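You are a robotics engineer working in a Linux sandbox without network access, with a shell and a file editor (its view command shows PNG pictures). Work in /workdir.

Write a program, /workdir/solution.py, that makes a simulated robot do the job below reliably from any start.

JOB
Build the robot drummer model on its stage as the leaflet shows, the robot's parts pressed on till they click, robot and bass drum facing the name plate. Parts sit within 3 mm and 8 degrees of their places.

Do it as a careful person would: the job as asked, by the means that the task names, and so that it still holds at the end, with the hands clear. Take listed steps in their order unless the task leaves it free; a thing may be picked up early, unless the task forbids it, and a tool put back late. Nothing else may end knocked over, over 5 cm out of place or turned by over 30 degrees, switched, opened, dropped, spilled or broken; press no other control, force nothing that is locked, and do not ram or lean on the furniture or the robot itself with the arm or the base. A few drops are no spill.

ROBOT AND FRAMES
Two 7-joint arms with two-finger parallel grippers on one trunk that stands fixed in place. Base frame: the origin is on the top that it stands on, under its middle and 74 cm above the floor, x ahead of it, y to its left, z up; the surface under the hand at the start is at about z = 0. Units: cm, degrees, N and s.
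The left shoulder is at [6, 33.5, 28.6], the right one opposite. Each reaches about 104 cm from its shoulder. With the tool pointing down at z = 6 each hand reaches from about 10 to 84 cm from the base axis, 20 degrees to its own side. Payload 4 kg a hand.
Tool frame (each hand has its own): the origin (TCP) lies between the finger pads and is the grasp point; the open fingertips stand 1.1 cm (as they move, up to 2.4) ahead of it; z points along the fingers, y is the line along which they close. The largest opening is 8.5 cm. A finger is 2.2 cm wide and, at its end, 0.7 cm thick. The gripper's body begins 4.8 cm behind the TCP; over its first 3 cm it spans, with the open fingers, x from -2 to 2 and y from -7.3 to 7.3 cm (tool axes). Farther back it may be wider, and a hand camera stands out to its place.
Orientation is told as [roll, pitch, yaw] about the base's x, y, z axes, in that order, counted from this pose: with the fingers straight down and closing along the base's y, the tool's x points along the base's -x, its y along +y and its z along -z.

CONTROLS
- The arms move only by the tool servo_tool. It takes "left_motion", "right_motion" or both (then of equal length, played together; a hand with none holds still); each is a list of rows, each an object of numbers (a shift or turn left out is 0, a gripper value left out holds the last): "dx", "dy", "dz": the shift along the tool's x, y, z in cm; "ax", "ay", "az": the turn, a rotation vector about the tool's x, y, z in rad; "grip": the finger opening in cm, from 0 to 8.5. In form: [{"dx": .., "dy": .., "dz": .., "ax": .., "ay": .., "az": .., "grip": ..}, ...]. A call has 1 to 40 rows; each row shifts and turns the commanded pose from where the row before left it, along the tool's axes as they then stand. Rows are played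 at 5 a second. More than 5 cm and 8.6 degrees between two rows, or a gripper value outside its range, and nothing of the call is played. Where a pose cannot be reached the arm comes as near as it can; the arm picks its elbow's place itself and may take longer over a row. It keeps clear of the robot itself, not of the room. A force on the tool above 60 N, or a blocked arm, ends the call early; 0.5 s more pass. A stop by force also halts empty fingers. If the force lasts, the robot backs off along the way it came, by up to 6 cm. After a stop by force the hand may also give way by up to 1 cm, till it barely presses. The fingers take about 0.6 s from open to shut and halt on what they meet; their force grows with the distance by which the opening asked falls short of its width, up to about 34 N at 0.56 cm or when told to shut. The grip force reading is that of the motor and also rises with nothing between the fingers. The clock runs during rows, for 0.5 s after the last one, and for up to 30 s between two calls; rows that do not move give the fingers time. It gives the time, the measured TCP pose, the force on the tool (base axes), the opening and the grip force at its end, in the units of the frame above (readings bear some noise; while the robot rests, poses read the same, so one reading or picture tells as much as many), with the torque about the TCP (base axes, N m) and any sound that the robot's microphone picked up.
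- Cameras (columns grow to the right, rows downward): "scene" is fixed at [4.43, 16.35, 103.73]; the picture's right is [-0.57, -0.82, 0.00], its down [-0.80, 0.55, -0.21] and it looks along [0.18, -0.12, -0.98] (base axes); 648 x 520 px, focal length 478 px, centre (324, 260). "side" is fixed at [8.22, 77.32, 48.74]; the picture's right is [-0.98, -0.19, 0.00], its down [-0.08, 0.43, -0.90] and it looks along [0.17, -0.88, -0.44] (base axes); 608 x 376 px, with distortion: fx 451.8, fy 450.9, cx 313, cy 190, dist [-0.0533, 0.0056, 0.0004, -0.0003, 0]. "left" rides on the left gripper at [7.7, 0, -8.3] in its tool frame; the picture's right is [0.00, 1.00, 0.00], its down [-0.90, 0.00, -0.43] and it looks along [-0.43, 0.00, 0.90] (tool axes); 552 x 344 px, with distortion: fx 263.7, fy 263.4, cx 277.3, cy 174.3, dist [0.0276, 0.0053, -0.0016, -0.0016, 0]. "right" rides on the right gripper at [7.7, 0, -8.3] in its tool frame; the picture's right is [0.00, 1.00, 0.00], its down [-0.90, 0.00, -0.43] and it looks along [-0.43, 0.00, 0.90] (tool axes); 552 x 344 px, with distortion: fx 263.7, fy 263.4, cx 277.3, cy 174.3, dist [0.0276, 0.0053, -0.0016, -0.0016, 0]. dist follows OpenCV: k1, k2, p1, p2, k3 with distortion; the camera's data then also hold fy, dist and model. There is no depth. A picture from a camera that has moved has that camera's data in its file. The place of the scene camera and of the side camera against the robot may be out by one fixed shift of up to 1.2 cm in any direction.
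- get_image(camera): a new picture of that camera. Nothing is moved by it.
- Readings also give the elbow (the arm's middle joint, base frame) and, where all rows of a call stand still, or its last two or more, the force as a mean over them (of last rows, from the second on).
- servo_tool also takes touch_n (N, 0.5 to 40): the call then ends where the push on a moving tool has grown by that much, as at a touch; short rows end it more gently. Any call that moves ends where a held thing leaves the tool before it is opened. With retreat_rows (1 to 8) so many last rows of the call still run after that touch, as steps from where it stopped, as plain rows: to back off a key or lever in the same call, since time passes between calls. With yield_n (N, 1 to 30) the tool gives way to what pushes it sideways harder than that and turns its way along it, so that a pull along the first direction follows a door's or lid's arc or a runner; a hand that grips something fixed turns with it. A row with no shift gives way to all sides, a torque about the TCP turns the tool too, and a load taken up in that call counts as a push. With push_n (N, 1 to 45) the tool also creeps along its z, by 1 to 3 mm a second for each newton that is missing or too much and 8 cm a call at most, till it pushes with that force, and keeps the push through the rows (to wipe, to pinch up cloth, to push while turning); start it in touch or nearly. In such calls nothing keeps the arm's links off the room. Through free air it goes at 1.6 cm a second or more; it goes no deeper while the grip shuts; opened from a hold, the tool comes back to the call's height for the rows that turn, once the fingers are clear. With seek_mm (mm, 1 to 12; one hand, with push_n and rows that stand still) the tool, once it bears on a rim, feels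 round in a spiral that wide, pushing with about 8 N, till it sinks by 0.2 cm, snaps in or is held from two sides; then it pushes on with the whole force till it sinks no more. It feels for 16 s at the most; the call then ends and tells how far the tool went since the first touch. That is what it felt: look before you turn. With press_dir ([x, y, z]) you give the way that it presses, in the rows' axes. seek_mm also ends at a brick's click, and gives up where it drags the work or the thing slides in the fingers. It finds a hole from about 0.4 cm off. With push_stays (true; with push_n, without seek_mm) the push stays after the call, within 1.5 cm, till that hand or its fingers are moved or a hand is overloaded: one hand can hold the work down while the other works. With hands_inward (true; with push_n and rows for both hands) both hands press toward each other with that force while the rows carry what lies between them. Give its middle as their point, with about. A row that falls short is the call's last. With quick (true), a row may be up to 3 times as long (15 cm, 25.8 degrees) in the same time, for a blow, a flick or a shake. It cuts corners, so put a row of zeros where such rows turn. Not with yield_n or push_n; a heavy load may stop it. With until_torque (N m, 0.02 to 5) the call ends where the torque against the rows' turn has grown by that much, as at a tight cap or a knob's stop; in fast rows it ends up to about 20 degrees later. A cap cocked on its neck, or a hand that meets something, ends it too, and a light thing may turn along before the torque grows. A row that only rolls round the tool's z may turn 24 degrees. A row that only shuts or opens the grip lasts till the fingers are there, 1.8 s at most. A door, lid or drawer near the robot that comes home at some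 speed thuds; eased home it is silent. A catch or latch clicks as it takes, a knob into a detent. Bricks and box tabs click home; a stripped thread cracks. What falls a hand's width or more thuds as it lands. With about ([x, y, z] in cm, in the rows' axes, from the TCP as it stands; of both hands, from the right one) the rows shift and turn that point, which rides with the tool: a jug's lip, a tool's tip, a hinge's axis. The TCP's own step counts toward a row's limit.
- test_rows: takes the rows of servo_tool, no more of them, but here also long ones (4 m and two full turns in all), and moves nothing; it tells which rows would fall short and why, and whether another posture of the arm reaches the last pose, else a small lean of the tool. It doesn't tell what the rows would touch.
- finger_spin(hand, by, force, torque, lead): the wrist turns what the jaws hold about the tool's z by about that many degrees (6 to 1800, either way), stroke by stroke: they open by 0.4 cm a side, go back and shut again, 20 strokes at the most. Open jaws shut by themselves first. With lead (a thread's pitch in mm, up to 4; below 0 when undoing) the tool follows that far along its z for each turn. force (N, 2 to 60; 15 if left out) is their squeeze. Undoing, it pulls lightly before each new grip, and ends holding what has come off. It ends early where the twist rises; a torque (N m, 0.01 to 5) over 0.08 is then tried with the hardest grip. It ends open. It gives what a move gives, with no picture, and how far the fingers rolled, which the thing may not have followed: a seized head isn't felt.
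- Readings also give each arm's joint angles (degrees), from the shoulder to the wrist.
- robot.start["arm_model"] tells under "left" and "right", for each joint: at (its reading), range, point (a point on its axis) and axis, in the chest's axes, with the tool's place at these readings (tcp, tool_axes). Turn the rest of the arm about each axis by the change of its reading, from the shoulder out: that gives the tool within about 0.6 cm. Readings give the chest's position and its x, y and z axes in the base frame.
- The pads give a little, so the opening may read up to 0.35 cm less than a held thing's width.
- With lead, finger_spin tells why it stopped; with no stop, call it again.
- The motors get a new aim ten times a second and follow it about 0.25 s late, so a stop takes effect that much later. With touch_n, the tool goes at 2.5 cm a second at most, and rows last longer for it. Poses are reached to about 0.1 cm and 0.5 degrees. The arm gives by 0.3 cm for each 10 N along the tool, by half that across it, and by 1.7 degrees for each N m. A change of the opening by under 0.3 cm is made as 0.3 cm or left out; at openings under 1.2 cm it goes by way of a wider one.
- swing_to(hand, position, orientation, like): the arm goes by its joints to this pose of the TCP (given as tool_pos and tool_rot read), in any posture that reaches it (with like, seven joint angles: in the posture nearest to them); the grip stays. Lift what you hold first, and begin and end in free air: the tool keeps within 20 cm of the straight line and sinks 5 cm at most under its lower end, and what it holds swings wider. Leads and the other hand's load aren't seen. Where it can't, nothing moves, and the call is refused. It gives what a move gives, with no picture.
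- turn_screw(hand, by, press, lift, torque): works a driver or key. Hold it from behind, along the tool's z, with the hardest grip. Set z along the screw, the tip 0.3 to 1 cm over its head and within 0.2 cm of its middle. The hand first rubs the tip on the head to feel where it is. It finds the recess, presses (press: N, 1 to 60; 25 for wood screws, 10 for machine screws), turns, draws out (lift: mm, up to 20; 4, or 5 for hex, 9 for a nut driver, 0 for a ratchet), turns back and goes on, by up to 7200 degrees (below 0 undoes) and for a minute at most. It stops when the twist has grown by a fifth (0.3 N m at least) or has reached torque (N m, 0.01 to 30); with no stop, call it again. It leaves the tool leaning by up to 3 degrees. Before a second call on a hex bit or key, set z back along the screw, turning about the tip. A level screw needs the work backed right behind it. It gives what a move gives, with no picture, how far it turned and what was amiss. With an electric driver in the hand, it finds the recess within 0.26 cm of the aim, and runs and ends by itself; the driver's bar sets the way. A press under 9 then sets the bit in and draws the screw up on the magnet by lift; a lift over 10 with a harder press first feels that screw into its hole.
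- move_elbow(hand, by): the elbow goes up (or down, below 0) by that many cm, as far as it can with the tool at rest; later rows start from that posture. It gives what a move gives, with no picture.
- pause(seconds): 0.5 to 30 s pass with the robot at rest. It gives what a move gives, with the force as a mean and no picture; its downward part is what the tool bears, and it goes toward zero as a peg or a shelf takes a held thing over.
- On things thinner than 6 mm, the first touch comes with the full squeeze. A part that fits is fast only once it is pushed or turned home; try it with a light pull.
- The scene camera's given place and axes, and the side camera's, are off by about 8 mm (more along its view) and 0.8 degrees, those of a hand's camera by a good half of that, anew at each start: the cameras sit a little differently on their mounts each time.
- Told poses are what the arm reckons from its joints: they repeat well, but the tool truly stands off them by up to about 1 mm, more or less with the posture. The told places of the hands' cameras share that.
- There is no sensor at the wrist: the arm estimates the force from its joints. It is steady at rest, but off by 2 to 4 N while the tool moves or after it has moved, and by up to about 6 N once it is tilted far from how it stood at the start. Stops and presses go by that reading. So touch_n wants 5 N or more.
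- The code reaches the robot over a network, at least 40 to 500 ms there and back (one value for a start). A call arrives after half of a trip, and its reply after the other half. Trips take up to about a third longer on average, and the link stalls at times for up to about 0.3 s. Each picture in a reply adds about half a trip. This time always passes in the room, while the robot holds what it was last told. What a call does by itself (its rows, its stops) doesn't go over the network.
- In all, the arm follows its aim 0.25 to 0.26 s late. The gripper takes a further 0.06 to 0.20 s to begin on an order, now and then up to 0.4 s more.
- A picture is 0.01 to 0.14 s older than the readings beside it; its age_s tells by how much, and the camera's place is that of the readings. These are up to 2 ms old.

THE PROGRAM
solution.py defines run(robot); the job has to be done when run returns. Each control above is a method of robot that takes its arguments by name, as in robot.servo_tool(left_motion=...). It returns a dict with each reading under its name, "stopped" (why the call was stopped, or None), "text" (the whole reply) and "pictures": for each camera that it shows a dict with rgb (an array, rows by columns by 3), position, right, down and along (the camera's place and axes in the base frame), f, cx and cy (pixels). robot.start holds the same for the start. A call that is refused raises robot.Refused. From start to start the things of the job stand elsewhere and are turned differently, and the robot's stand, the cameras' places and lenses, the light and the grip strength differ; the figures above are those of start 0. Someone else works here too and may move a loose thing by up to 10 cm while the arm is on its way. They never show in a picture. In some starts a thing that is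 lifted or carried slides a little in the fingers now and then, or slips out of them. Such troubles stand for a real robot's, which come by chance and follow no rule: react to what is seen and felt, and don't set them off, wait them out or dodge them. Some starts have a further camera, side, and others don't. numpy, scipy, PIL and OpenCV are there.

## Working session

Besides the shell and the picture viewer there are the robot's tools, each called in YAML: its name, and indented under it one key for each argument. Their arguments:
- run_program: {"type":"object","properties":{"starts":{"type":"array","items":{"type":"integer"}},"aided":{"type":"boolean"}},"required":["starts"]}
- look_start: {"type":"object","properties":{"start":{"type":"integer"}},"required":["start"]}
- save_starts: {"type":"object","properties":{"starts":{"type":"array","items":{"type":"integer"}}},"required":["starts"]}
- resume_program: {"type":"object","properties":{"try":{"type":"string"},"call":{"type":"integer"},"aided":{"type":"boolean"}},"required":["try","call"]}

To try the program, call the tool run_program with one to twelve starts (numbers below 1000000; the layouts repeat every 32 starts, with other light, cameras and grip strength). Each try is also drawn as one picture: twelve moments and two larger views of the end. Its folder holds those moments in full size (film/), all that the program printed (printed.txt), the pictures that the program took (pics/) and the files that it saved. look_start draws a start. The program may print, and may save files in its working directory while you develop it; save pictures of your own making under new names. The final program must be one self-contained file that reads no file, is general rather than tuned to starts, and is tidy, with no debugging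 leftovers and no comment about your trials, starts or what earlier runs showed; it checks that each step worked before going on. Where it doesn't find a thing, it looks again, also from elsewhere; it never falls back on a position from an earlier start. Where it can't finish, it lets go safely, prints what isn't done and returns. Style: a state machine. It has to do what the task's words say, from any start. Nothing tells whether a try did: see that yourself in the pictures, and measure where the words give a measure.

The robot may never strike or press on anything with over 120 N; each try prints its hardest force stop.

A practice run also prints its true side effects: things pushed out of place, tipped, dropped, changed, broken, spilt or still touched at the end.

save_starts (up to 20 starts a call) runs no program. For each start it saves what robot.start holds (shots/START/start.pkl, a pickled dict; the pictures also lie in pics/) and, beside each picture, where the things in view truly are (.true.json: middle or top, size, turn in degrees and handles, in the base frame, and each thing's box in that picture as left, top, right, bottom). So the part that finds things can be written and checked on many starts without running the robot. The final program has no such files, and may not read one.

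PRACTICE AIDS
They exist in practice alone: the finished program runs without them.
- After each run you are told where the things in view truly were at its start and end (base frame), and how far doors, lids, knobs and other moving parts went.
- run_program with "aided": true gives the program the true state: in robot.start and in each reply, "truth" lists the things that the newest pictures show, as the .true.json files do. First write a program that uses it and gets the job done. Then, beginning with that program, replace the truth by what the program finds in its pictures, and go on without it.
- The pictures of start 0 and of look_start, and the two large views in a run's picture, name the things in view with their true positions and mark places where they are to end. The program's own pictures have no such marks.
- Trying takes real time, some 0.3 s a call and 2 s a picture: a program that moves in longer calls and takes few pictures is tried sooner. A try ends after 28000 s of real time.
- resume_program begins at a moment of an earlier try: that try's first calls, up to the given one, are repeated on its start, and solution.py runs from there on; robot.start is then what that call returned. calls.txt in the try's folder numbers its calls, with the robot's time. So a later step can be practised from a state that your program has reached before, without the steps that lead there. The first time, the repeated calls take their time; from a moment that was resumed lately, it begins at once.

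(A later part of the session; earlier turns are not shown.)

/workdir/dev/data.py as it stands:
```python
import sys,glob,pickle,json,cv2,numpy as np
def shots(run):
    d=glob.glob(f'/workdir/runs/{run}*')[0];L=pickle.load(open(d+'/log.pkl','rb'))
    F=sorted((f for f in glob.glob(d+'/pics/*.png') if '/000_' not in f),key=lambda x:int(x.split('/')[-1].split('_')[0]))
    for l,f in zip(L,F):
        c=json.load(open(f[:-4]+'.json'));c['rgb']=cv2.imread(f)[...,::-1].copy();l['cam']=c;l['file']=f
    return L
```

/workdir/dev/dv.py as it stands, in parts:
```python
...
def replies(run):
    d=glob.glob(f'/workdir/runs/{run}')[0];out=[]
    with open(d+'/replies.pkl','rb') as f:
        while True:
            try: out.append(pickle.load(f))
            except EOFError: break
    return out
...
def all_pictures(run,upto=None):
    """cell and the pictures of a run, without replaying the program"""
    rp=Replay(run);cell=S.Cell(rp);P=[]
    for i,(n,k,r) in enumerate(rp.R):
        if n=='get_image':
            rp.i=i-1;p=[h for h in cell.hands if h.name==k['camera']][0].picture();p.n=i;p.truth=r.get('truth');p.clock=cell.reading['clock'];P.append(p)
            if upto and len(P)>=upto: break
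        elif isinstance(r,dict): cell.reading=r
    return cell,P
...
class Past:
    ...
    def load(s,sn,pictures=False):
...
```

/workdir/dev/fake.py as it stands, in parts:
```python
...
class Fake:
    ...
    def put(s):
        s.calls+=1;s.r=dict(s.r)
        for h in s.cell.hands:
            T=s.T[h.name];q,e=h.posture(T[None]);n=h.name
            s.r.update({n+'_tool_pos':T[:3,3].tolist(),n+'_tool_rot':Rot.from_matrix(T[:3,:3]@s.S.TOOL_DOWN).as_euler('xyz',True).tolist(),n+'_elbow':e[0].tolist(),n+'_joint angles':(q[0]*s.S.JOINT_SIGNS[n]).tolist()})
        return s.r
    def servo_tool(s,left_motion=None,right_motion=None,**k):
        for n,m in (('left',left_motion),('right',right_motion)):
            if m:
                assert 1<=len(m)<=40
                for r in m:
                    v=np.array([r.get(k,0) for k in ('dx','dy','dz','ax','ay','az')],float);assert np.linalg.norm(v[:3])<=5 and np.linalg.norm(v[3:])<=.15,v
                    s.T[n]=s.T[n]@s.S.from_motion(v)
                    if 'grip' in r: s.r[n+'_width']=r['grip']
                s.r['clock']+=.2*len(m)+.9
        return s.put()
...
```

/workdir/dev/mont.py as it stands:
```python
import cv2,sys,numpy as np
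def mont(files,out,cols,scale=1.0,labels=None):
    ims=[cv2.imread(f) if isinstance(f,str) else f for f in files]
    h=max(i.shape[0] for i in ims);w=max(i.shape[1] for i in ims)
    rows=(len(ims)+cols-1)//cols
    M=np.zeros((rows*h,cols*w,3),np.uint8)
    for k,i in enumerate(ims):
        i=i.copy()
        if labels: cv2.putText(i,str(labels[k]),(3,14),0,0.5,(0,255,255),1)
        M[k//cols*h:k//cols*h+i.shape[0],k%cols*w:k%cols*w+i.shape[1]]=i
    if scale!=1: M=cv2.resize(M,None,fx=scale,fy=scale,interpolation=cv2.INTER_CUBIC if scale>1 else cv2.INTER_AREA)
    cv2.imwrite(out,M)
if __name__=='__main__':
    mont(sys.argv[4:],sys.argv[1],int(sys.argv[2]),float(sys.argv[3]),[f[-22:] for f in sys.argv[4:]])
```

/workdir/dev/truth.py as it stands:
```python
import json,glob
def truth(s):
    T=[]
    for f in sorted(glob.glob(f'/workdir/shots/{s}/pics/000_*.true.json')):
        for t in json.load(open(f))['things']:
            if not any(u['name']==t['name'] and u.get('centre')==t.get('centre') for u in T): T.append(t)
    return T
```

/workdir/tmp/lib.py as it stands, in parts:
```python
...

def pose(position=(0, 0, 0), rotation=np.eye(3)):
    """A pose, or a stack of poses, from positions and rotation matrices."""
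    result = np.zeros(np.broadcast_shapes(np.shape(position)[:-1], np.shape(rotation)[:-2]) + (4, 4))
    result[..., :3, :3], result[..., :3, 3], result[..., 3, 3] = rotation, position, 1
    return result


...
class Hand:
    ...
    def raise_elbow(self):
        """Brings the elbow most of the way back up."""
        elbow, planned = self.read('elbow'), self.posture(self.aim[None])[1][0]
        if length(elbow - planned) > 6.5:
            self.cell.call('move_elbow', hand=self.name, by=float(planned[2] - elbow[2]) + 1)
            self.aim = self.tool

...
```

```bash
cd /workdir && cat > tmp/j.py <<'E'
from dv import *
R=replies(sys.argv[1])
a,b=int(sys.argv[2]),int(sys.argv[3])
for i in range(a,b):
    n,k,r=R[i]
    if n=='get_image': continue
    if not isinstance(r,dict): print(i,n,'REF',r[:200]);continue
    h='left' if ('left_motion' in k or k.get('hand')=='left') else 'right'
    rows=len(k.get(h+'_motion',[]))
    print(i,n[:6],h[0],rows,'%.0f'%r['clock'],np.array(r[h+'_tool_pos']),np.array(r[h+'_tool_rot']).round(),np.array(r[h+'_joint angles']).round(),np.array(r[h+'_elbow']).round(),(r['stopped'] or '')[:150])
E
dev/py tmp/j.py 022_start21 77 205
```

```text
78 move_e r 0 176 [44.45 -7.56 11.67] [  0. -10. 180.] [175. -53. 120.  92.  39.  70. -64.] [ 39. -34.  55.] 
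79 servo_ r 2 177 [45.66 -6.54 11.64] [  -1.   -9. -179.] [176. -54. 120.  89.  40.  70. -62.] [ 40. -34.  54.] 
80 move_e r 0 178 [45.65 -6.56 11.65] [  -1.   -9. -179.] [176. -54. 120.  90.  40.  70. -62.] [ 40. -34.  54.] 
81 servo_ r 2 179 [48.16 -4.35 11.59] [  -4.   -9. -176.] [175. -60. 113.  84.  46.  74. -62.] [ 42. -34.  50.] 
82 move_e r 0 180 [48.15 -4.37 11.61] [  -4.   -9. -176.] [175. -60. 113.  84.  46.  74. -62.] [ 42. -34.  50.] 
83 servo_ r 2 181 [50.58 -2.46 11.63] [  -7.   -8. -173.] [175. -67. 104.  79.  54.  80. -62.] [ 44. -35.  46.] 
84 move_e r 0 182 [50.57 -2.48 11.63] [  -7.   -8. -173.] [175. -66. 104.  79.  54.  80. -62.] [ 44. -35.  46.] 
85 servo_ r 2 183 [49.06 -0.83 11.66] [  -7.   -7. -177.] [176. -70.  96.  82.  61.  82. -72.] [ 45. -35.  43.] 
86 move_e r 0 184 [49.07 -0.83 11.66] [  -7.   -7. -177.] [176. -70.  96.  82.  61.  82. -72.] [ 45. -35.  43.] 
87 servo_ r 2 185 [48.31 -0.24 11.72] [  -7.   -7. -180.] [176. -70.  97.  84.  61.  80. -76.] [ 45. -35.  44.] 
88 move_e r 0 186 [48.33 -0.23 11.73] [  -7.   -7. -179.] [176. -70.  97.  84.  61.  80. -76.] [ 45. -35.  44.] 
89 move_e r 0 187 [48.33 -0.24 11.74] [  -7.   -7. -179.] [176. -70.  97.  84.  61.  80. -76.] [ 45. -35.  44.] 
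90 servo_ r 2 188 [48.01  0.18 11.73] [ -8.  -6. 180.] [175. -74.  90.  84.  66.  84. -80.] [ 46. -35.  41.] 
91 move_e r 0 189 [48.01  0.17 11.73] [ -8.  -6. 180.] [175. -71.  95.  84.  63.  81. -79.] [ 46. -35.  43.] 
92 move_e r 0 190 [48.    0.17 11.72] [ -8.  -6. 180.] [175. -71.  95.  84.  63.  81. -79.] [ 46. -35.  43.] 
93 servo_ r 2 191 [45.45  1.2  11.87] [ -8.  -7. 173.] [175. -70.  94.  89.  63.  78. -90.] [ 45. -35.  44.] 
94 move_e r 0 192 [45.46  1.21 11.84] [ -8.  -7. 173.] [175. -69.  95.  89.  62.  77. -89.] [ 45. -35.  44.] 
95 servo_ r 2 193 [45.8  -1.41 11.84] [ -7.  -7. 169.] [172. -68.  96.  92.  61.  77. -93.] [ 45. -37.  45.] 
96 move_e r 0 195 [45.78 -1.37 11.87] [ -6.  -7. 169.] [175. -58. 110.  91.  49.  67. -84.] [ 41. -35.  51.] 
97 servo_ r 2 196 [46.86 -4.55 11.92] [ -5.  -8. 167.] [172. -58. 110.  91.  48.  68. -83.] [ 41. -37.  51.] 
98 move_e r 0 197 [46.82 -4.52 11.97] [ -5.  -7. 167.] [174. -52. 119.  91.  40.  63. -76.] [ 39. -35.  55.] 
99 servo_ r 2 198 [47.62 -7.76 12.11] [ -3.  -7. 164.] [171. -52. 120.  92.  40.  64. -76.] [ 38. -36.  55.] 
100 move_e r 0 199 [47.67 -7.75 12.01] [ -3.  -7. 164.] [174. -48. 126.  92.  34.  62. -72.] [ 37. -35.  57.] 
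101 servo_ r 2 200 [ 48.25 -11.02  12.24] [ -2.  -7. 162.] [170. -48. 126.  93.  35.  63. -71.] [ 37. -37.  57.] 
102 move_e r 0 202 [ 48.24 -10.98  12.23] [ -1.  -7. 162.] [175. -44. 135.  93.  27.  60. -64.] [ 35. -34.  59.] 
103 servo_ r 2 203 [ 48.63 -14.24  12.39] [  0.  -7. 160.] [171. -44. 133.  94.  30.  62. -66.] [ 35. -36.  59.] 
104 move_e r 0 204 [ 48.61 -14.21  12.34] [  0.  -7. 160.] [174. -42. 139.  93.  25.  60. -62.] [ 34. -35.  60.] 
105 servo_ r 2 205 [ 48.84 -17.5   12.47] [  2.  -7. 158.] [167. -44. 133.  94.  30.  63. -65.] [ 34. -38.  59.] 
106 move_e r 0 207 [ 48.83 -17.43  12.54] [  2.  -7. 158.] [175. -39. 148.  94.  19.  60. -56.] [ 32. -34.  61.] 
107 servo_ r 2 208 [ 48.78 -20.69  12.66] [  4.  -7. 155.] [169. -40. 142.  95.  24.  62. -59.] [ 33. -37.  61.] 
108 move_e r 0 209 [ 48.8  -20.63  12.72] [  4.  -7. 155.] [172. -39. 148.  94.  20.  61. -55.] [ 32. -35.  62.] 
109 servo_ r 2 210 [ 48.75 -23.97  12.98] [  5.  -7. 153.] [165. -40. 142.  95.  25.  63. -58.] [ 32. -38.  61.] 
110 move_e r 0 211 [ 48.73 -23.96  13.03] [  5.  -7. 153.] [169. -38. 148.  95.  20.  62. -54.] [ 32. -36.  62.] 
111 servo_ r 2 212 [ 48.31 -27.25  13.51] [  6.  -7. 152.] [162. -38. 142.  97.  26.  64. -57.] [ 31. -40.  62.] 
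112 move_e r 0 214 [ 48.36 -27.23  13.52] [  6.  -6. 152.] [172. -35. 158.  96.  15.  61. -47.] [ 30. -35.  63.] 
113 servo_ r 29 220 [ 31.86 -62.    24.  ] [  0.  -0. 100.] [100. -17. 144. 103.  11.  64. -40.] [ 10. -45.  69.] 
114 servo_ l 17 224 [ 39.7  -31.12  10.16] [-33. -10.  61.] [72. 57. -6. 63. 46. 51. 21.] [18. -0. 52.] 
116 servo_ l 21 230 [31.92 13.96 23.88] [ -0.   0. 100.] [ 25.   7. -13. 113.   2.  60.  41.] [11. 31. 70.] 
117 servo_ r 21 235 [ 47.83 -34.22  10.17] [ 33. -11.  79.] [ 150.  -57.  143.   77.   15.   86. -104.] [ 37. -49.  52.] 
119 servo_ r 16 240 [ 39.19 -46.18  12.94] [ 35. -19.  78.] [129. -53. 140.  85.  17.  89. -88.] [ 28. -58.  54.] 
120 move_e r 0 242 [ 39.18 -46.19  12.96] [ 35. -19.  78.] [142. -48. 165.  84.   3.  88. -73.] [ 32. -51.  57.] 
121 servo_ r 28 248 [ 42.93 -31.23  12.41] [  30.   -8. -143.] [168. -38. 127. 125.  69.  67. -48.] [ 31. -37.  62.] 
122 move_e r 0 249 [ 42.93 -31.24  12.39] [  30.   -8. -143.] [174. -33. 137. 125.  66.  61. -44.] [ 29. -34.  64.] 
123 servo_ r 2 250 [ 43.   -28.9   11.51] [  30.  -18. -134.] [175. -43. 129. 119.  67.  75. -37.] [ 34. -34.  60.] 
124 move_e r 0 252 [ 42.99 -28.88  11.51] [  30.  -18. -134.] [175. -43. 129. 119.  67.  75. -37.] [ 34. -34.  60.] 
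125 servo_ r 2 253 [ 42.55 -28.2   10.53] [  32.  -13. -138.] [176. -45. 127. 122.  70.  75. -48.] [ 35. -34.  59.] 
126 move_e r 0 254 [ 42.57 -28.24  10.6 ] [  32.  -13. -138.] [175. -44. 127. 122.  70.  75. -48.] [ 35. -34.  59.] 
127 servo_ r 3 255 [ 42.23 -27.74  10.13] [  32.  -11. -140.] [175. -45. 126. 123.  71.  75. -54.] [ 36. -34.  59.] 
129 move_e r 0 257 [ 42.24 -27.74  10.14] [  32.  -11. -140.] [175. -45. 126. 123.  71.  75. -54.] [ 36. -34.  59.] 
130 servo_ r 2 259 [ 41.72 -29.08   9.82] [  23.  -17. -130.] [166. -49. 117. 122.  70.  77. -36.] [ 37. -39.  57.] 
131 move_e r 0 260 [ 41.72 -29.16   9.75] [  23.  -17. -130.] [174. -40. 133. 122.  64.  64. -30.] [ 33. -34.  61.] 
132 servo_ r 2 261 [ 41.83 -29.83   9.65] [  12.  -19. -116.] [162. -43. 124. 120.  62.  66. -11.] [ 33. -40.  60.] 
133 move_e r 0 263 [ 41.84 -29.83   9.67] [  12.  -19. -116.] [175. -34. 146. 120.  52.  54.  -0.] [ 29. -33.  64.] 
134 servo_ r 2 264 [ 42.47 -30.29   9.75] [   4.  -16. -103.] [161. -37. 132. 118.  53.  56.  14.] [ 30. -40.  62.] 
135 move_e r 0 265 [ 42.47 -30.27   9.76] [   4.  -16. -103.] [169. -33. 145. 118.  46.  50.  22.] [ 28. -36.  64.] 
136 servo_ r 4 267 [ 43.97 -30.85  10.35] [  0. -10. -90.] [156. -35. 135. 116.  45.  51.  40.] [ 28. -41.  63.] 
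138 servo_ r 3 269 [ 43.92 -31.39   7.3 ] [  0. -10. -90.] [158. -38. 138. 118.  50.  47.  36.] [ 31. -41.  62.] 
139 servo_ r 8 271 [ 43.95 -31.85   4.82] [  0. -10. -90.] [158. -42. 138. 119.  56.  45.  31.] [ 32. -42.  60.] 
140 servo_ r 1 273 [ 43.94 -31.85   4.96] [  0. -10. -90.] [158. -42. 138. 119.  56.  45.  31.] [ 32. -42.  60.] 
141 servo_ r 5 274 [ 43.99 -31.84   8.42] [  0. -10. -90.] [154. -38. 133. 118.  51.  50.  36.] [ 30. -43.  62.] 
143 move_e r 0 277 [ 43.96 -31.8    8.39] [  0. -10. -90.] [173. -31. 162. 117.  31.  39.  56.] [ 28. -34.  65.] 
144 servo_ r 2 278 [ 45.37 -26.99   9.59] [  0. -10. -90.] [173. -34. 151. 112.  36.  47.  44.] [ 29. -34.  64.] 
145 move_e r 0 279 [ 45.36 -27.02   9.58] [  0. -10. -90.] [173. -34. 151. 112.  36.  47.  44.] [ 29. -34.  64.] 
146 servo_ r 2 280 [ 45.99 -21.58  10.97] [  1. -10. -91.] [172. -37. 138. 107.  41.  56.  33.] [ 31. -35.  62.] 
147 move_e r 0 281 [ 45.97 -21.6   10.97] [  1. -10. -91.] [172. -37. 138. 108.  41.  55.  34.] [ 31. -35.  62.] 
148 servo_ r 2 282 [ 45.64 -15.93  12.34] [  1. -10. -90.] [174. -43. 127. 102.  46.  65.  23.] [ 34. -34.  60.] 
149 move_e r 0 283 [ 45.65 -15.94  12.32] [  1. -10. -90.] [174. -43. 127. 102.  46.  65.  23.] [ 34. -34.  60.] 
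150 servo_ r 2 284 [ 44.33 -10.23  13.93] [  1. -10. -90.] [175. -52. 110.  98.  55.  80.  10.] [ 39. -34.  55.] 
151 move_e r 0 285 [ 44.32 -10.24  13.9 ] [  1. -10. -90.] [175. -52. 110.  98.  55.  79.  10.] [ 39. -34.  55.] 
152 servo_ r 3 286 [43.78 -8.61 14.36] [  1. -10. -90.] [175. -66.  91.  96.  67.  96.  -1.] [ 44. -35.  46.] 
153 servo_ l 21 292 [31.2  -7.66 16.14] [  0. -45.  -0.] [ 71.  35. -19. 112.  70.  61.  42.] [14. 11. 63.] 
156 servo_ r 2 293 [43.76 -8.55 14.23] [  1.  -9. -90.] [175. -67.  90.  96.  68.  97.  -2.] [ 44. -35.  46.] 
157 servo_ r 10 294 [43.83 -8.47 14.  ] [  0.  -9. -91.] [175. -68.  90.  96.  68.  97.  -2.] [ 45. -35.  45.] 
160 servo_ r 2 296 [43.73 -8.42 14.  ] [  0.  -9. -91.] [175. -66.  92.  96.  66.  95.  -1.] [ 44. -35.  46.] 
161 servo_ r 9 298 [43.88 -8.41 13.75] [  0.  -9. -91.] [175. -66.  92.  96.  67.  94.  -2.] [ 44. -35.  46.] 
164 servo_ r 1 299 [43.89 -8.39 13.73] [  0.  -9. -91.] [175. -68.  90.  96.  68.  96.  -2.] [ 45. -35.  45.] 
165 servo_ r 9 300 [43.81 -8.33 13.58] [  0.  -9. -91.] [175. -65.  94.  97.  66.  92.  -1.] [ 44. -35.  47.] 
168 servo_ r 1 302 [43.81 -8.33 13.56] [  0.  -9. -91.] [175. -65.  94.  97.  66.  92.  -1.] [ 44. -35.  47.] 
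169 servo_ r 8 304 [43.94 -8.28 13.37] [  0.  -9. -92.] [175. -67.  92.  96.  67.  94.  -2.] [ 44. -35.  46.] 
172 servo_ r 7 306 [43.84 -8.21 13.15] [  0.  -9. -91.] [175. -68.  91.  97.  68.  95.  -3.] [ 45. -35.  45.] 
173 servo_ r 4 307 [43.81 -8.22 17.25] [  0.  -9. -91.] [175. -64.  89.  94.  64.  98.  -0.] [ 44. -35.  48.] 
177 move_e r 0 310 [43.8  -8.23 17.22] [  0.  -9. -91.] [175. -57.  98.  94.  58.  90.   4.] [ 41. -35.  52.] 
178 swing_to REF it found no way there; nothing moved
179 servo_ r 3 311 [43.79 -8.1  16.81] [  0.  -9. -91.] [175. -63.  90.  94.  64.  96.   0.] [ 43. -35.  48.] 
180 move_e r 0 312 [43.78 -8.11 16.83] [  0.  -9. -91.] [175. -60.  94.  94.  61.  93.   2.] [ 42. -35.  50.] 
181 move_e r 0 313 [43.79 -8.11 16.82] [  0.  -9. -91.] [175. -60.  94.  94.  61.  93.   2.] [ 42. -35.  50.] 
182 swing_to REF it found no way there; nothing moved
183 servo_ r 3 314 [43.63 -8.15 16.41] [  0.  -9. -91.] [175. -60.  94.  95.  62.  92.   1.] [ 42. -35.  50.] 
184 move_e r 0 315 [43.64 -8.13 16.43] [  0.  -9. -91.] [175. -60.  94.  95.  62.  92.   2.] [ 42. -35.  50.] 
185 move_e r 0 316 [43.64 -8.13 16.43] [  0.  -9. -91.] [175. -60.  94.  95.  62.  92.   2.] [ 42. -35.  50.] 
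186 swing_to REF it found no way there; nothing moved
187 servo_ r 3 317 [43.7  -8.08 16.19] [  0.  -9. -91.] [175. -62.  93.  95.  63.  94.   1.] [ 43. -35.  49.] 
191 move_e r 0 319 [43.73 -8.09 16.23] [  0.  -9. -91.] [175. -61.  94.  95.  62.  93.   1.] [ 42. -35.  49.] 
192 swing_to REF it found no way there; nothing moved
193 servo_ r 3 320 [43.72 -8.03 16.04] [  0.  -9. -92.] [176. -62.  93.  95.  63.  94.   0.] [ 43. -35.  49.] 
194 move_e r 0 322 [43.74 -8.04 16.08] [  0.  -9. -92.] [175. -61.  94.  95.  62.  93.   1.] [ 43. -35.  49.] 
195 move_e r 0 322 [43.73 -8.04 16.06] [  0.  -9. -92.] [175. -61.  94.  95.  62.  93.   1.] [ 43. -35.  49.] 
196 swing_to REF it found no way there; nothing moved
197 servo_ r 3 324 [43.75 -8.01 15.88] [  0.  -9. -92.] [176. -62.  93.  95.  63.  94.   0.] [ 43. -35.  49.] 
198 move_e r 0 325 [43.76 -8.03 15.92] [  0.  -9. -92.] [175. -62.  94.  95.  62.  93.   0.] [ 43. -35.  49.] 
199 move_e r 0 326 [43.76 -8.02 15.9 ] [  0.  -9. -92.] [175. -62.  94.  95.  62.  93.   0.] [ 43. -35.  49.] 
200 swing_to REF it found no way there; nothing moved
201 servo_ r 3 327 [43.83 -8.02 15.75] [  0.  -8. -92.] [175. -62.  93.  95.  63.  93.  -0.] [ 43. -35.  49.] 
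```

```bash
cd /workdir && dev/py tmp/j.py 022_start21 1 78 | cut -c1-140; cat > tmp/k.py <<'E'
from dv import *
for n in range(32):
    fs=glob.glob(f'/workdir/shots/{n}/start.pkl')
    if not fs: continue
    s=pickle.load(open(fs[0],'rb'))
    print(n,*[(np.array(s[h+'_tool_pos']).round(),np.array(s[h+'_joint angles']).round().astype(int)) for h in ('left','right')])
print(s['arm_model']['right']['range'])
E
dev/py tmp/k.py | sed 's/array//g'
```

```text
1 servo_ l 6 2 [33.96  9.11 28.42] [-0. -0. -0.] [ 14.  12. -33.  99.   7.  70. 132.] [15. 32. 70.] 
2 servo_ r 3 3 [ 32.06 -19.81  37.13] [-0.  0.  0.] [ 30.  -3.   3.  98.   0.  85. 153.] [  4. -35.  71.] 
3 servo_ l 17 7 [31.98 37.95 24.02] [ -0.  -0. 100.] [-14.  -1.  -3. 121.   0.  60.  91.] [ 5. 33. 71.] 
4 servo_ r 11 10 [27.25 -2.05 18.75] [ 0. -9.  0.] [ 52.  15. -12. 114.  16.  48. 106.] [ 13. -25.  69.] 
6 servo_ r 38 19 [ 35.06 -14.71  19.28] [  0. -19.  90.] [ 46.  11.  36. 124. -34.  49. -77.] [ 12. -28.  70.] 
8 servo_ r 15 23 [ 27.49 -35.39  18.07] [ 21.   3. -10.] [  28.   10.   70.  134.  -29.   60. -129.] [ 13. -30.  70.] 
10 servo_ r 17 27 [ 31.08 -35.52  19.65] [  0.  -2. 100.] [ 38.   1.  48. 129.  -4.  52. -67.] [  8. -33.  71.] 
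12 servo_ r 13 31 [ 25.89 -27.    19.24] [  0.  -6. 180.] [ 47.  -0.  33. 131.  -2.  55. -13.] [  6. -33.  71.] 
14 servo_ r 9 34 [ 37.23 -22.1   18.29] [  24.   -0. -140.] [ 66.  14.  29. 124.  24.  45. -14.] [ 11. -24.  69.] 
16 servo_ r 10 37 [24.77 -7.15 19.26] [ -0.  -6. 170.] [ 69.  13.  25. 117. -12.  56. -48.] [ 10. -24.  70.] 
18 servo_ r 8 39 [34.62  4.15 17.98] [  14.   11. -161.] [ 80.  31.  25.  94.   6.  58. -44.] [ 10. -11.  64.] 
20 servo_ r 18 44 [ 34.73 -14.98  17.71] [ 1.  6. 79.] [  77.   24.   56.  114.  -18.   58. -113.] [ 11. -16.  67.] 
22 servo_ l 16 48 [27.39  1.97 18.73] [-0. -9. -0.] [ 33.  19. -37. 114.  26.  50.  96.] [17. 26. 68.] 
24 servo_ l 38 57 [35.   14.52 19.31] [  0. -20. -90.] [ 25.  10.  10. 124. -30.  45. -84.] [13. 31. 70.] 
26 servo_ l 15 61 [27.53 35.22 17.98] [-21.   3.  10.] [   3.    6.   38.  134.  -25.   56. -138.] [11. 33. 70.] 
28 servo_ l 17 65 [30.96 35.38 19.49] [   0.   -2. -100.] [ 12.   1.  22. 129.  -4.  51. -68.] [ 7. 33. 71.] 
30 servo_ l 13 69 [25.78 26.98 19.08] [ -0.  -6. 180.] [ 22.   0.   8. 131.  -2.  55. -13.] [ 7. 33. 71.] 
32 servo_ l 9 72 [37.15 22.15 18.18] [-24.  -1. 140.] [ 45.  13.   4. 124.  31.  49. -23.] [13. 26. 70.] 
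34 servo_ l 10 74 [24.7   7.07 19.12] [  -0.   -6. -170.] [ 49.  13.   0. 116.  -7.  55. -55.] [12. 26. 70.] 
36 servo_ r 5 76 [ 26.15 -24.57  23.62] [ 1.  1. 96.] [  87.  -15.   53.  128.   13.   62. -126.] [  6. -43.  69.] 
37 move_e r 0 78 [ 26.12 -24.56  23.61] [ 1.  1. 96.] [  74.  -11.   43.  128.    9.   62. -119.] [  4. -40.  70.] 
38 servo_ r 3 79 [ 23.98 -26.04  23.99] [  0.   0. 100.] [  72.  -17.   39.  131.   12.   64. -120.] [  3. -45.  69.] 
39 servo_ l 8 82 [34.59 -4.14 17.94] [-14.  11. 160.] [ 64.  30.   1.  94.  20.  60. -56.] [16. 14. 65.] 
41 servo_ l 18 86 [34.71 14.83 17.54] [ -2.   6. -79.] [  56.   19.   27.  113.   -6.   56. -128.] [14. 22. 68.] 
43 servo_ r 10 120 [ 42.75 -38.31  15.53] [  2.  -9. 167.] [126. -47. 106. 107.  44.  74. -50.] [ 25. -56.  58.] 
44 move_e r 0 122 [ 42.7  -38.25  15.58] [  2.  -9. 167.] [152. -27. 156. 106.  14.  59. -17.] [ 23. -40.  66.] 
45 servo_ r 4 124 [ 46.05 -40.57  11.26] [  -0.  -10. -180.] [146. -38. 147. 101.  24.  60.  -9.] [ 28. -46.  62.] 
47 servo_ r 2 126 [ 45.57 -40.61   8.33] [   0.  -10. -180.] [145. -41. 145. 104.  29.  55. -14.] [ 29. -47.  61.] 
48 servo_ r 8 128 [ 45.11 -40.64   5.86] [   0.  -10. -180.] [145. -43. 146. 105.  31.  52. -16.] [ 30. -48.  59.] 
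49 servo_ r 1 130 [ 45.13 -40.66   5.91] [   0.  -10. -180.] [145. -43. 146. 105.  31.  52. -16.] [ 30. -48.  60.] 
50 servo_ r 5 131 [ 45.1  -40.67   9.42] [   0.  -10. -180.] [144. -40. 144. 104.  28.  56. -13.] [ 28. -47.  61.] 
52 servo_ r 16 136 [ 47.29 -26.42  14.56] [  3.   1. 171.] [160. -32. 138. 107.  30.  53. -45.] [ 27. -39.  65.] 
53 move_e r 0 137 [ 47.25 -26.43  14.56] [  3.   1. 171.] [170. -28. 154. 106.  19.  50. -35.] [ 25. -35.  66.] 
54 servo_ r 2 138 [ 46.88 -20.46  14.34] [  7.  -1. 169.] [175. -34. 146. 100.  27.  59. -52.] [ 29. -33.  64.] 
55 move_e r 0 139 [ 46.87 -20.43  14.32] [  7.  -1. 169.] [175. -34. 146. 101.  27.  59. -52.] [ 29. -33.  64.] 
56 servo_ r 2 140 [ 45.64 -14.5   14.17] [ 12.  -2. 168.] [176. -46. 124.  94.  43.  76. -76.] [ 36. -34.  58.] 
57 move_e r 0 142 [ 45.62 -14.5   14.18] [ 12.  -2. 168.] [175. -46. 124.  94.  43.  76. -76.] [ 36. -34.  58.] 
58 servo_ r 2 143 [44.02 -9.87 11.97] [  5.  -8. 176.] [175. -51. 120.  94.  42.  72. -70.] [ 38. -34.  56.] 
59 move_e r 0 144 [44.07 -9.93 11.98] [  4.  -8. 176.] [175. -50. 121.  94.  41.  71. -68.] [ 38. -34.  56.] 
60 servo_ r 3 145 [43.37 -7.58 10.96] [   0.  -10. -180.] [175. -53. 119.  94.  40.  68. -66.] [ 39. -35.  54.] 
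61 servo_ l 36 153 [31.2  -1.68 24.71] [-36. -41.  21.] [ 77.   9.  -5. 137.  94.  41.  10.] [ 8. 26. 70.] 
62 servo_ l 20 158 [36.07 -5.65  9.72] [  0. -45. -15.] [ 74.  37.  -0. 126. 104.  39.  23.] [13.  9. 62.] 
65 servo_ r 2 160 [43.45 -7.52  9.31] [   0.   -9. -180.] [176. -54. 120.  95.  42.  66. -67.] [ 40. -34.  54.] 
66 servo_ r 4 162 [43.5  -7.55  8.74] [   0.  -10. -180.] [175. -55. 120.  95.  44.  66. -68.] [ 40. -34.  53.] 
69 servo_ r 2 164 [43.49 -7.53  8.62] [  0. -10. 180.] [175. -55. 120.  95.  43.  66. -68.] [ 40. -34.  53.] 
70 servo_ r 13 167 [43.52 -7.6   7.64] [  0. -10. 180.] [175. -56. 120.  96.  44.  65. -68.] [ 41. -34.  52.] stopped in row 13 (right hand)
71 servo_ r 5 169 [43.53 -7.54  7.51] [  0. -10. 180.] [176. -56. 120.  95.  44.  66. -68.] [ 41. -34.  52.] 
74 servo_ r 1 172 [43.52 -7.54  7.51] [  0. -10. 180.] [175. -57. 119.  95.  45.  66. -69.] [ 41. -34.  52.] 
75 servo_ r 5 173 [44.47 -7.58 11.71] [ -0. -10. 180.] [174. -54. 116.  92.  42.  72. -66.] [ 40. -35.  53.] 
0 (([43., 16., 29.]), ([  0,  18, -33,  92,  10,  73, 145])) (([ 52., -15.,  23.]), ([ -1,  34, -38,  81,  22,  72, 141]))
1 (([40., 22., 30.]), ([-39,  26, -81,  97,  26,  79, 134])) (([ 43., -16.,  29.]), ([ -8,  20, -44,  91,  14,  75, 142]))
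2 (([49., 24., 23.]), ([-11,  25, -33,  94,  15,  65, 154])) (([ 43., -16.,  30.]), ([-24,  38, -85,  90,  38,  87, 117]))
3 (([55., 29., 27.]), ([-30,  42, -68,  78,  39,  85, 144])) (([45., -9., 26.]), ([ 12,  25, -29,  86,  12,  72, 138]))
4 (([50., 36., 27.]), ([  34,   26,   56,   90,  -22,   76, -155])) (([46., -5., 23.]), ([ 22,  29, -21,  84,  11,  68, 136]))
5 (([43., 17., 27.]), ([  0,  17, -30,  96,   9,  70, 148])) (([ 48., -26.,  28.]), ([-29,  29, -61,  90,  26,  77, 145]))
6 (([42., 18., 28.]), ([ -4,  17, -35,  94,  10,  72, 147])) (([ 50., -21.,  27.]), ([-16,  31, -51,  84,  25,  76, 143]))
7 (([49., 24., 23.]), ([-11,  25, -33,  94,  15,  65, 154])) (([ 35., -14.,  32.]), ([  2,   7, -35,  98,   4,  76, 142]))
8 (([51., 18., 23.]), ([-10,  34, -46,  86,  25,  71, 141])) (([ 34., -17.,  31.]), ([  4,   4, -28, 102,   2,  74, 148]))
9 (([51., 18., 23.]), ([  1,  30, -27,  86,  14,  68, 150])) (([ 42., -18.,  27.]), ([  7,  15, -20,  98,   6,  68, 152]))
10 (([49., 23., 23.]), ([-17,  30, -46,  92,  23,  68, 146])) (([ 49., -23.,  25.]), ([-24,  34, -60,  89,  30,  75, 139]))
11 (([42., 17., 29.]), ([  73,   55,  113,   96,  -51,  105, -144])) (([ 43., -17.,  27.]), ([-25,  42, -88,  94,  42,  86, 114]))
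12 (([48., 26., 25.]), ([-15,  22, -34,  94,  13,  68, 157])) (([ 49., -23.,  26.]), ([-24,  33, -61,  88,  29,  77, 140]))
13 (([47., 27., 23.]), ([-13,  22, -30,  98,  12,  64, 160])) (([ 35., -14.,  31.]), ([  2,   8, -35,  98,   5,  75, 142]))
14 (([49., 24., 23.]), ([-12,  25, -33,  94,  15,  65, 155])) (([ 51., -17.,  23.]), ([ -8,  34, -44,  85,  24,  71, 140]))
15 (([46., 29., 28.]), ([-42,  31, -73,  94,  30,  78, 145])) (([ 45., -10.,  27.]), ([ 10,  24, -30,  86,  13,  73, 138]))
16 (([49., 24., 26.]), ([-12,  24, -35,  89,  14,  71, 155])) (([ 43., -17.,  27.]), ([-11,  21, -47,  95,  16,  71, 140]))
17 (([54., 24., 25.]), ([-25,  45, -71,  80,  42,  84, 135])) (([ 43., -16.,  26.]), ([ -4,  21, -40,  94,  14,  70, 141]))
18 (([43., 17., 27.]), ([  0,  18, -31,  96,  10,  69, 147])) (([ 42., -18.,  28.]), ([-12,  19, -46,  95,  14,  72, 143]))
19 (([49., 23., 26.]), ([-13,  25, -37,  90,  16,  70, 153])) (([ 50., -22.,  25.]), ([-18,  31, -51,  88,  25,  73, 143]))
20 (([44., 13., 26.]), ([ 34,  19,   9,  93,  -3,  68, 156])) (([ 40., -22.,  28.]), ([-39,  28, -82, 100,  29,  77, 131]))
21 (([45.,  9., 26.]), ([ 12,  25, -28,  86,  12,  72, 138])) (([ 32., -20.,  35.]), ([ 30,  -3,   3, 101,   0,  82, 153]))
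22 (([54., 29., 25.]), ([-28,  37, -58,  82,  31,  78, 149])) (([ 51., -19.,  25.]), ([-14,  33, -51,  85,  26,  74, 141]))
23 (([43., 17., 30.]), ([-24,  31, -75,  91,  30,  81, 126])) (([ 51., -19.,  23.]), ([-11,  34, -48,  86,  26,  71, 140]))
24 (([53., 42., 23.]), ([  17,   30,   44,   88,  -22,   70, -150])) (([46., -4., 25.]), ([ 31,  28,  -9,  80,   4,  72, 140]))
25 (([48., 25., 23.]), ([-30,  37, -68,  94,  35,  73, 136])) (([45., -9., 23.]), ([ 14,  27, -28,  89,  13,  67, 136]))
26 (([46., 29., 28.]), ([-40,  30, -72,  93,  29,  78, 145])) (([37., -9., 31.]), ([ 21,  13, -22,  92,   5,  75, 137]))
27 (([47., 28., 23.]), ([-35,  32, -65,  98,  31,  70, 142])) (([ 36., -12.,  32.]), ([ 12,  10, -28,  96,   5,  76, 140]))
28 (([48., 26., 23.]), ([-29,  31, -58,  96,  28,  69, 144])) (([ 44., -13.,  26.]), ([  2,  24, -37,  91,  15,  71, 138]))
29 (([50., 20., 23.]), ([ -8,  30, -37,  89,  18,  68, 148])) (([ 44., -13.,  28.]), ([  3,  23, -36,  88,  14,  73, 139]))
30 (([42., 20., 28.]), ([ -2,  14, -28,  98,   7,  70, 153])) (([ 45., -11.,  25.]), ([  9,  25, -30,  89,  13,  70, 138]))
31 (([42., 19., 29.]), ([ -8,  15, -37,  95,  10,  73, 149])) (([ 33., -17.,  34.]), ([ 24,   1,  -6, 100,   0,  79, 150]))
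[[-175.0, 175.0], [-126.0, 126.0], [-175.0, 175.0], [2.0, 145.0], [-175.0, 175.0], [-117.0, 117.0], [-175.0, 175.0]]
```

```bash
cd /workdir && cat > tmp/k.py <<'E'
from dv import *
for run in ('022_start4','022_start6','022_start7','022_start15','022_start11'):
    R=replies(run);print(run,len(R))
    prev=None;mx={'left':0,'right':0}
    for i,(n,k,r) in enumerate(R):
        if n=='swing_to' and isinstance(r,dict):
            h=k['hand'];d=np.array(r[h+'_joint angles'])-prev[h+'_joint angles']
            print('  ',i,h,'%.1f'%(r['clock']-prev['clock']),d.round(),np.array(r[h+'_tool_pos']).round(),(np.array(r[h+'_tool_pos'])-k['position']).round(2),r['stopped'])
        if isinstance(r,dict):
            prev=r
            for h in mx: mx[h]=max(mx[h],abs(r[h+'_joint angles'][2]))
    print(mx,sum(n=='move_elbow' for n,_,_ in R))
E
dev/py tmp/k.py | cut -c1-150 | head -70
```

```text
022_start4 562
   2 right 1.7 [ 11.  -2.  18.   0. -10.  -1.   8.] [46. -5. 23.] [-0.01 -0.03 -0.01] NoneTraceback (most recent call last):
  File "/workdir/tmp/k.py", line 11, in <module>
    for h in mx: mx[h]=max(mx[h],abs(r[h+'_joint angles'][2]))
                                     ~^^^^^^^^^^^^^^^^^^^
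KeyError: 'left_joint angles'
```

```bash
cd /workdir && sed -i "s/if isinstance(r,dict):$/if isinstance(r,dict) and n!='get_image':/; s/if n=='swing_to' and isinstance(r,dict) and n!='get_image':/if n=='swing_to' and isinstance(r,dict):/" tmp/k.py && dev/py tmp/k.py | cut -c1-130 | head -70
```

```text
022_start4 562
   2 right 1.7 [ 11.  -2.  18.   0. -10.  -1.   8.] [46. -5. 23.] [-0.01 -0.03 -0.01] None
   132 right 1.8 [13. -2. 17.  1. -7. -6.  8.] [ 35. -32.  11.] [-0.03 -0.02  0.01] None
   144 right 2.2 [-21.  -2. -28.  -1.   5.  -6. -11.] [ 28. -25.  21.] [ 0.06 -0.03  0.02] None
   156 right 1.6 [-10.  -1. -16.  -1.   5.  -7.  -9.] [ 35. -28.  16.] [ 0.01  0.02 -0.  ] None
   158 right 1.2 [-3.  0. -4. -0.  2. -1. -2.] [ 33. -32.  16.] [-0.02 -0.02  0.01] None
   165 right 1.5 [ 6. -1. 12.  1. -6. -3.  4.] [ 53. -13.  26.] [ 0.   -0.03 -0.01] None
   208 left 1.7 [ -9.  -0. -14.  -0.  13.  -3. -10.] [ 17. -23.  11.] [-0.03  0.03 -0.02] None
   210 left 1.5 [ -6.  -0. -10.   0.   9.  -2.  -7.] [ 16. -23.  10.] [ 0.02  0.04 -0.05] None
   212 left 1.3 [-4.  0. -7.  0.  6. -1. -5.] [ 16. -23.   9.] [-0.04 -0.05  0.02] None
   214 left 1.4 [-4.  0. -6. -0.  6. -1. -5.] [ 15. -23.   9.] [ 0.01  0.03 -0.03] None
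   270 left 1.5 [ 7. -1. 13.  0. -8. -1.  6.] [50.  5. 18.] [-0.02 -0.07  0.02] None
   273 left 1.4 [-5.  0. -8. -0.  4. -2. -4.] [47. 42. 14.] [-0.02 -0.02 -0.02] None
   348 right 1.9 [-17.  -1. -23.  -1.   6.  -5. -10.] [ 29. -30.  17.] [ 0.01 -0.04  0.01] None
   404 left 1.5 [ 8. -1. 12.  0. -4.  6.  2.] [ 37. -16.  19.] [ 0.01  0.02 -0.08] None
   478 left 1.4 [ -7.   0. -10.  -0.   8.   1.  -7.] [ 17. -10.  11.] [ 0.   -0.04 -0.04] None
   480 left 1.1 [-2.  0. -3. -0.  2.  1. -1.] [ 19. -10.   8.] [0.03 0.   0.01] None
   497 left 4.2 [-2. -0. -4. -0.  2.  2. -2.] [ 24. -14.   8.] [-0.02 -0.02  0.05] None
   501 right 2.2 [-17.  -2. -28.  -0.  15.  -4. -12.] [18. 15. 20.] [ 0.01 -0.03 -0.  ] None
{'left': 56.2, 'right': 75.8} 11
022_start6 532
   73 right 2.1 [-19.  -1. -26.  -1.  10.  -7. -11.] [ 44. -37.  17.] [ 0.   -0.01  0.01] None
   90 left 1.9 [13. -2. 20.  1. -8.  0. 10.] [35. 19. 19.] [-0.01  0.01  0.  ] None
   131 left 1.6 [ 7. -1. 15.  0. -9.  3.  6.] [37. -5. 22.] [-0.04  0.01  0.  ] None
   168 left 1.1 [-2.  0. -3. -0.  3.  1. -2.] [ 26. -18.   8.] [0.03 0.03 0.01] None
   170 left 1.4 [ -7.   0. -10.  -1.   9.   4.  -7.] [ 29. -17.   9.] [-0.06  0.05  0.  ] None
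   172 left 1.4 [ -7.  -0. -11.  -1.   9.   5.  -6.] [ 32. -18.  11.] [ 0.03  0.01 -0.03] None
   230 right 7.2 [-143.   56. -134.   -1.  -16.   -1.   22.] [ 16. -25.  15.] [ 0.03 -0.02  0.06] None
   243 left 1.1 [-3.  0. -5. -0.  5. -1. -3.] [ 12. -25.   7.] [-0.02 -0.01 -0.01] None
   248 right 2.5 [ 36.   2.  25.   1.   4.   7. -10.] [ 23. -18.  39.] [-0.03 -0.03  0.  ] None
   268 right 2.1 [-18.  -1. -26.  -1.  12.  -1. -13.] [13.  5. 16.] [ 0.   -0.01  0.03] None
   307 right 1.8 [-16.  -1. -22.  -1.   6.  -7.  -8.] [ 35. -25.  13.] [ 0.02 -0.01  0.  ] None
   435 left 1.5 [ 8. -1. 12.  0. -8. -1.  7.] [48. 12. 13.] [-0.05  0.01  0.  ] None
   461 left 1.8 [-12.  -1. -19.  -0.  11.  -3. -10.] [50. 35. 15.] [ 0.01 -0.04  0.05] None
   473 right 2.4 [-12.  -1. -20.  -0.  19.  -6. -13.] [21. 24.  8.] [ 0.   -0.03  0.03] None
   494 left 1.5 [ 6. -1. 12.  0. -8.  4.  5.] [ 42. -10.  23.] [0.03 0.   0.04] None
{'left': 51.4, 'right': 170.3} 12
022_start7 536
   75 right 1.7 [10. -1. 14.  0. -7.  5.  7.] [34. -7. 12.] [-0.02  0.04  0.03] None
   77 right 1.5 [ 6. -0.  9.  0. -4.  4.  3.] [35. -2. 14.] [ 0.02 -0.02 -0.02] None
   79 right 1.2 [ 2. -0.  3.  0. -1.  2.  1.] [35.  3. 15.] [-0.04 -0.    0.01] None
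   146 right 2.1 [-16.  -1. -22.  -1.  12.   2. -15.] [ 24. -39.   9.] [0.05 0.   0.03] None
   148 right 1.3 [-5. -0. -7. -0.  3. -0. -5.] [ 18. -37.   8.] [ 0.02  0.02 -0.02] None
   153 right 2.0 [13. -2. 17.  0. -6.  1.  9.] [ 21. -24.  13.] [0.03 0.01 0.04] None
   157 right 1.3 [ 4. -0.  6.  0. -4.  0.  4.] [ 20. -24.   8.] [-0.01  0.01 -0.05] None
   165 left 2.1 [-15.  -1. -23.  -1.  13.  -3. -11.] [ 25. -13.  18.] [-0.02 -0.05  0.  ] None
   167 left 1.3 [-3.  0. -5. -0.  3.  0. -3.] [ 18. -23.  17.] [-0.02 -0.01 -0.  ] None
   192 right 1.8 [ 10.  -2.  17.   0. -11.   3.   9.] [44. -7. 14.] [ 0.02  0.01 -0.01] None
   194 right 1.5 [ 6. -1. 11.  0. -7.  1.  6.] [48.  1. 17.] [-0.03  0.03 -0.01] None
   196 right 2.1 [ 4. -1.  7.  1. -5.  0.  4.] [50.  6. 19.] [-0.02 -0.01 -0.06] None
   237 right 1.6 [ 6. -1.  9.  0. -4. -2.  6.] [ 30. -34.   9.] [-0.02 -0.03 -0.06] None
   279 right 2.3 [-18.  -1. -24.  -1.   5.  -4.  -9.] [ 29. -28.  21.] [ 0.   -0.01 -0.02] None
   445 right 1.7 [ 9. -1. 13.  1. -7. -1.  6.] [ 44. -15.  16.] [-0.01 -0.04 -0.03] None
{'left': 48.1, 'right': 64.2} 11
022_start15 525
   155 right 1.8 [-15.  -1. -21.  -1.   6.  -3.  -9.] [ 32. -37.  17.] [-0.02  0.05 -0.03] None
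   172 left 1.6 [12. -2. 18.  0. -8.  3.  8.] [39.  9. 20.] [0.02 0.02 0.01] None
   209 right 1.5 [-12.  -1. -18.  -1.   6.  -5. -12.] [ 25. -34.  13.] [-0.02 -0.05  0.06] None
   211 right 1.4 [-11.  -0. -15.  -0.   7.  -2.  -9.] [ 31. -44.  10.] [0.01 0.01 0.02] None
   326 left 1.3 [ 8. -0. 11. -0. -8.  0.  8.] [43. 13. 10.] [-0.01 -0.02 -0.04] None
   379 right 1.2 [ 6. -1.  8.  1. -5.  3.  4.] [45.  6. 21.] [ 0.01  0.   -0.06] None
{'left': 73.1, 'right': 51.6} 7
022_start11 411
   2 left 17.7 [-52. -11. -77.  -1.  25.  -6. 332.] [42. 18. 28.] [-0.6   0.06 -1.04] None
   7 right 4.6 [ 47. -24.  82.   2. -38. -13.  39.] [ 42. -17.  27.] [-0.05 -0.02 -0.02] None
   125 right 6.9 [-131.   51. -112.   -1.  -36.   -2.   36.] [28. -3. 19.] [ 0.01 -0.03 -0.01] None
   134 right 1.4 [ 4. -0.  6.  0. -3.  0.  4.] [30. -3. 12.] [-0.02  0.02  0.02] None
   154 left 2.1 [ 18.  -2.  24.   1. -10.  -4.  11.] [38. 28. 14.] [ 0.    0.01 -0.03] None
   189 right 2.1 [-18.  -1. -23.  -1.   4.  -1.  -9.] [ 24. -41.  22.] [ 0.02  0.03 -0.01] None
   208 right 2.8 [ -8.  -1. -22.  -0.  19.  -4. -10.] [19. 32.  9.] [ 0.02 -0.05 -0.  ] None
```

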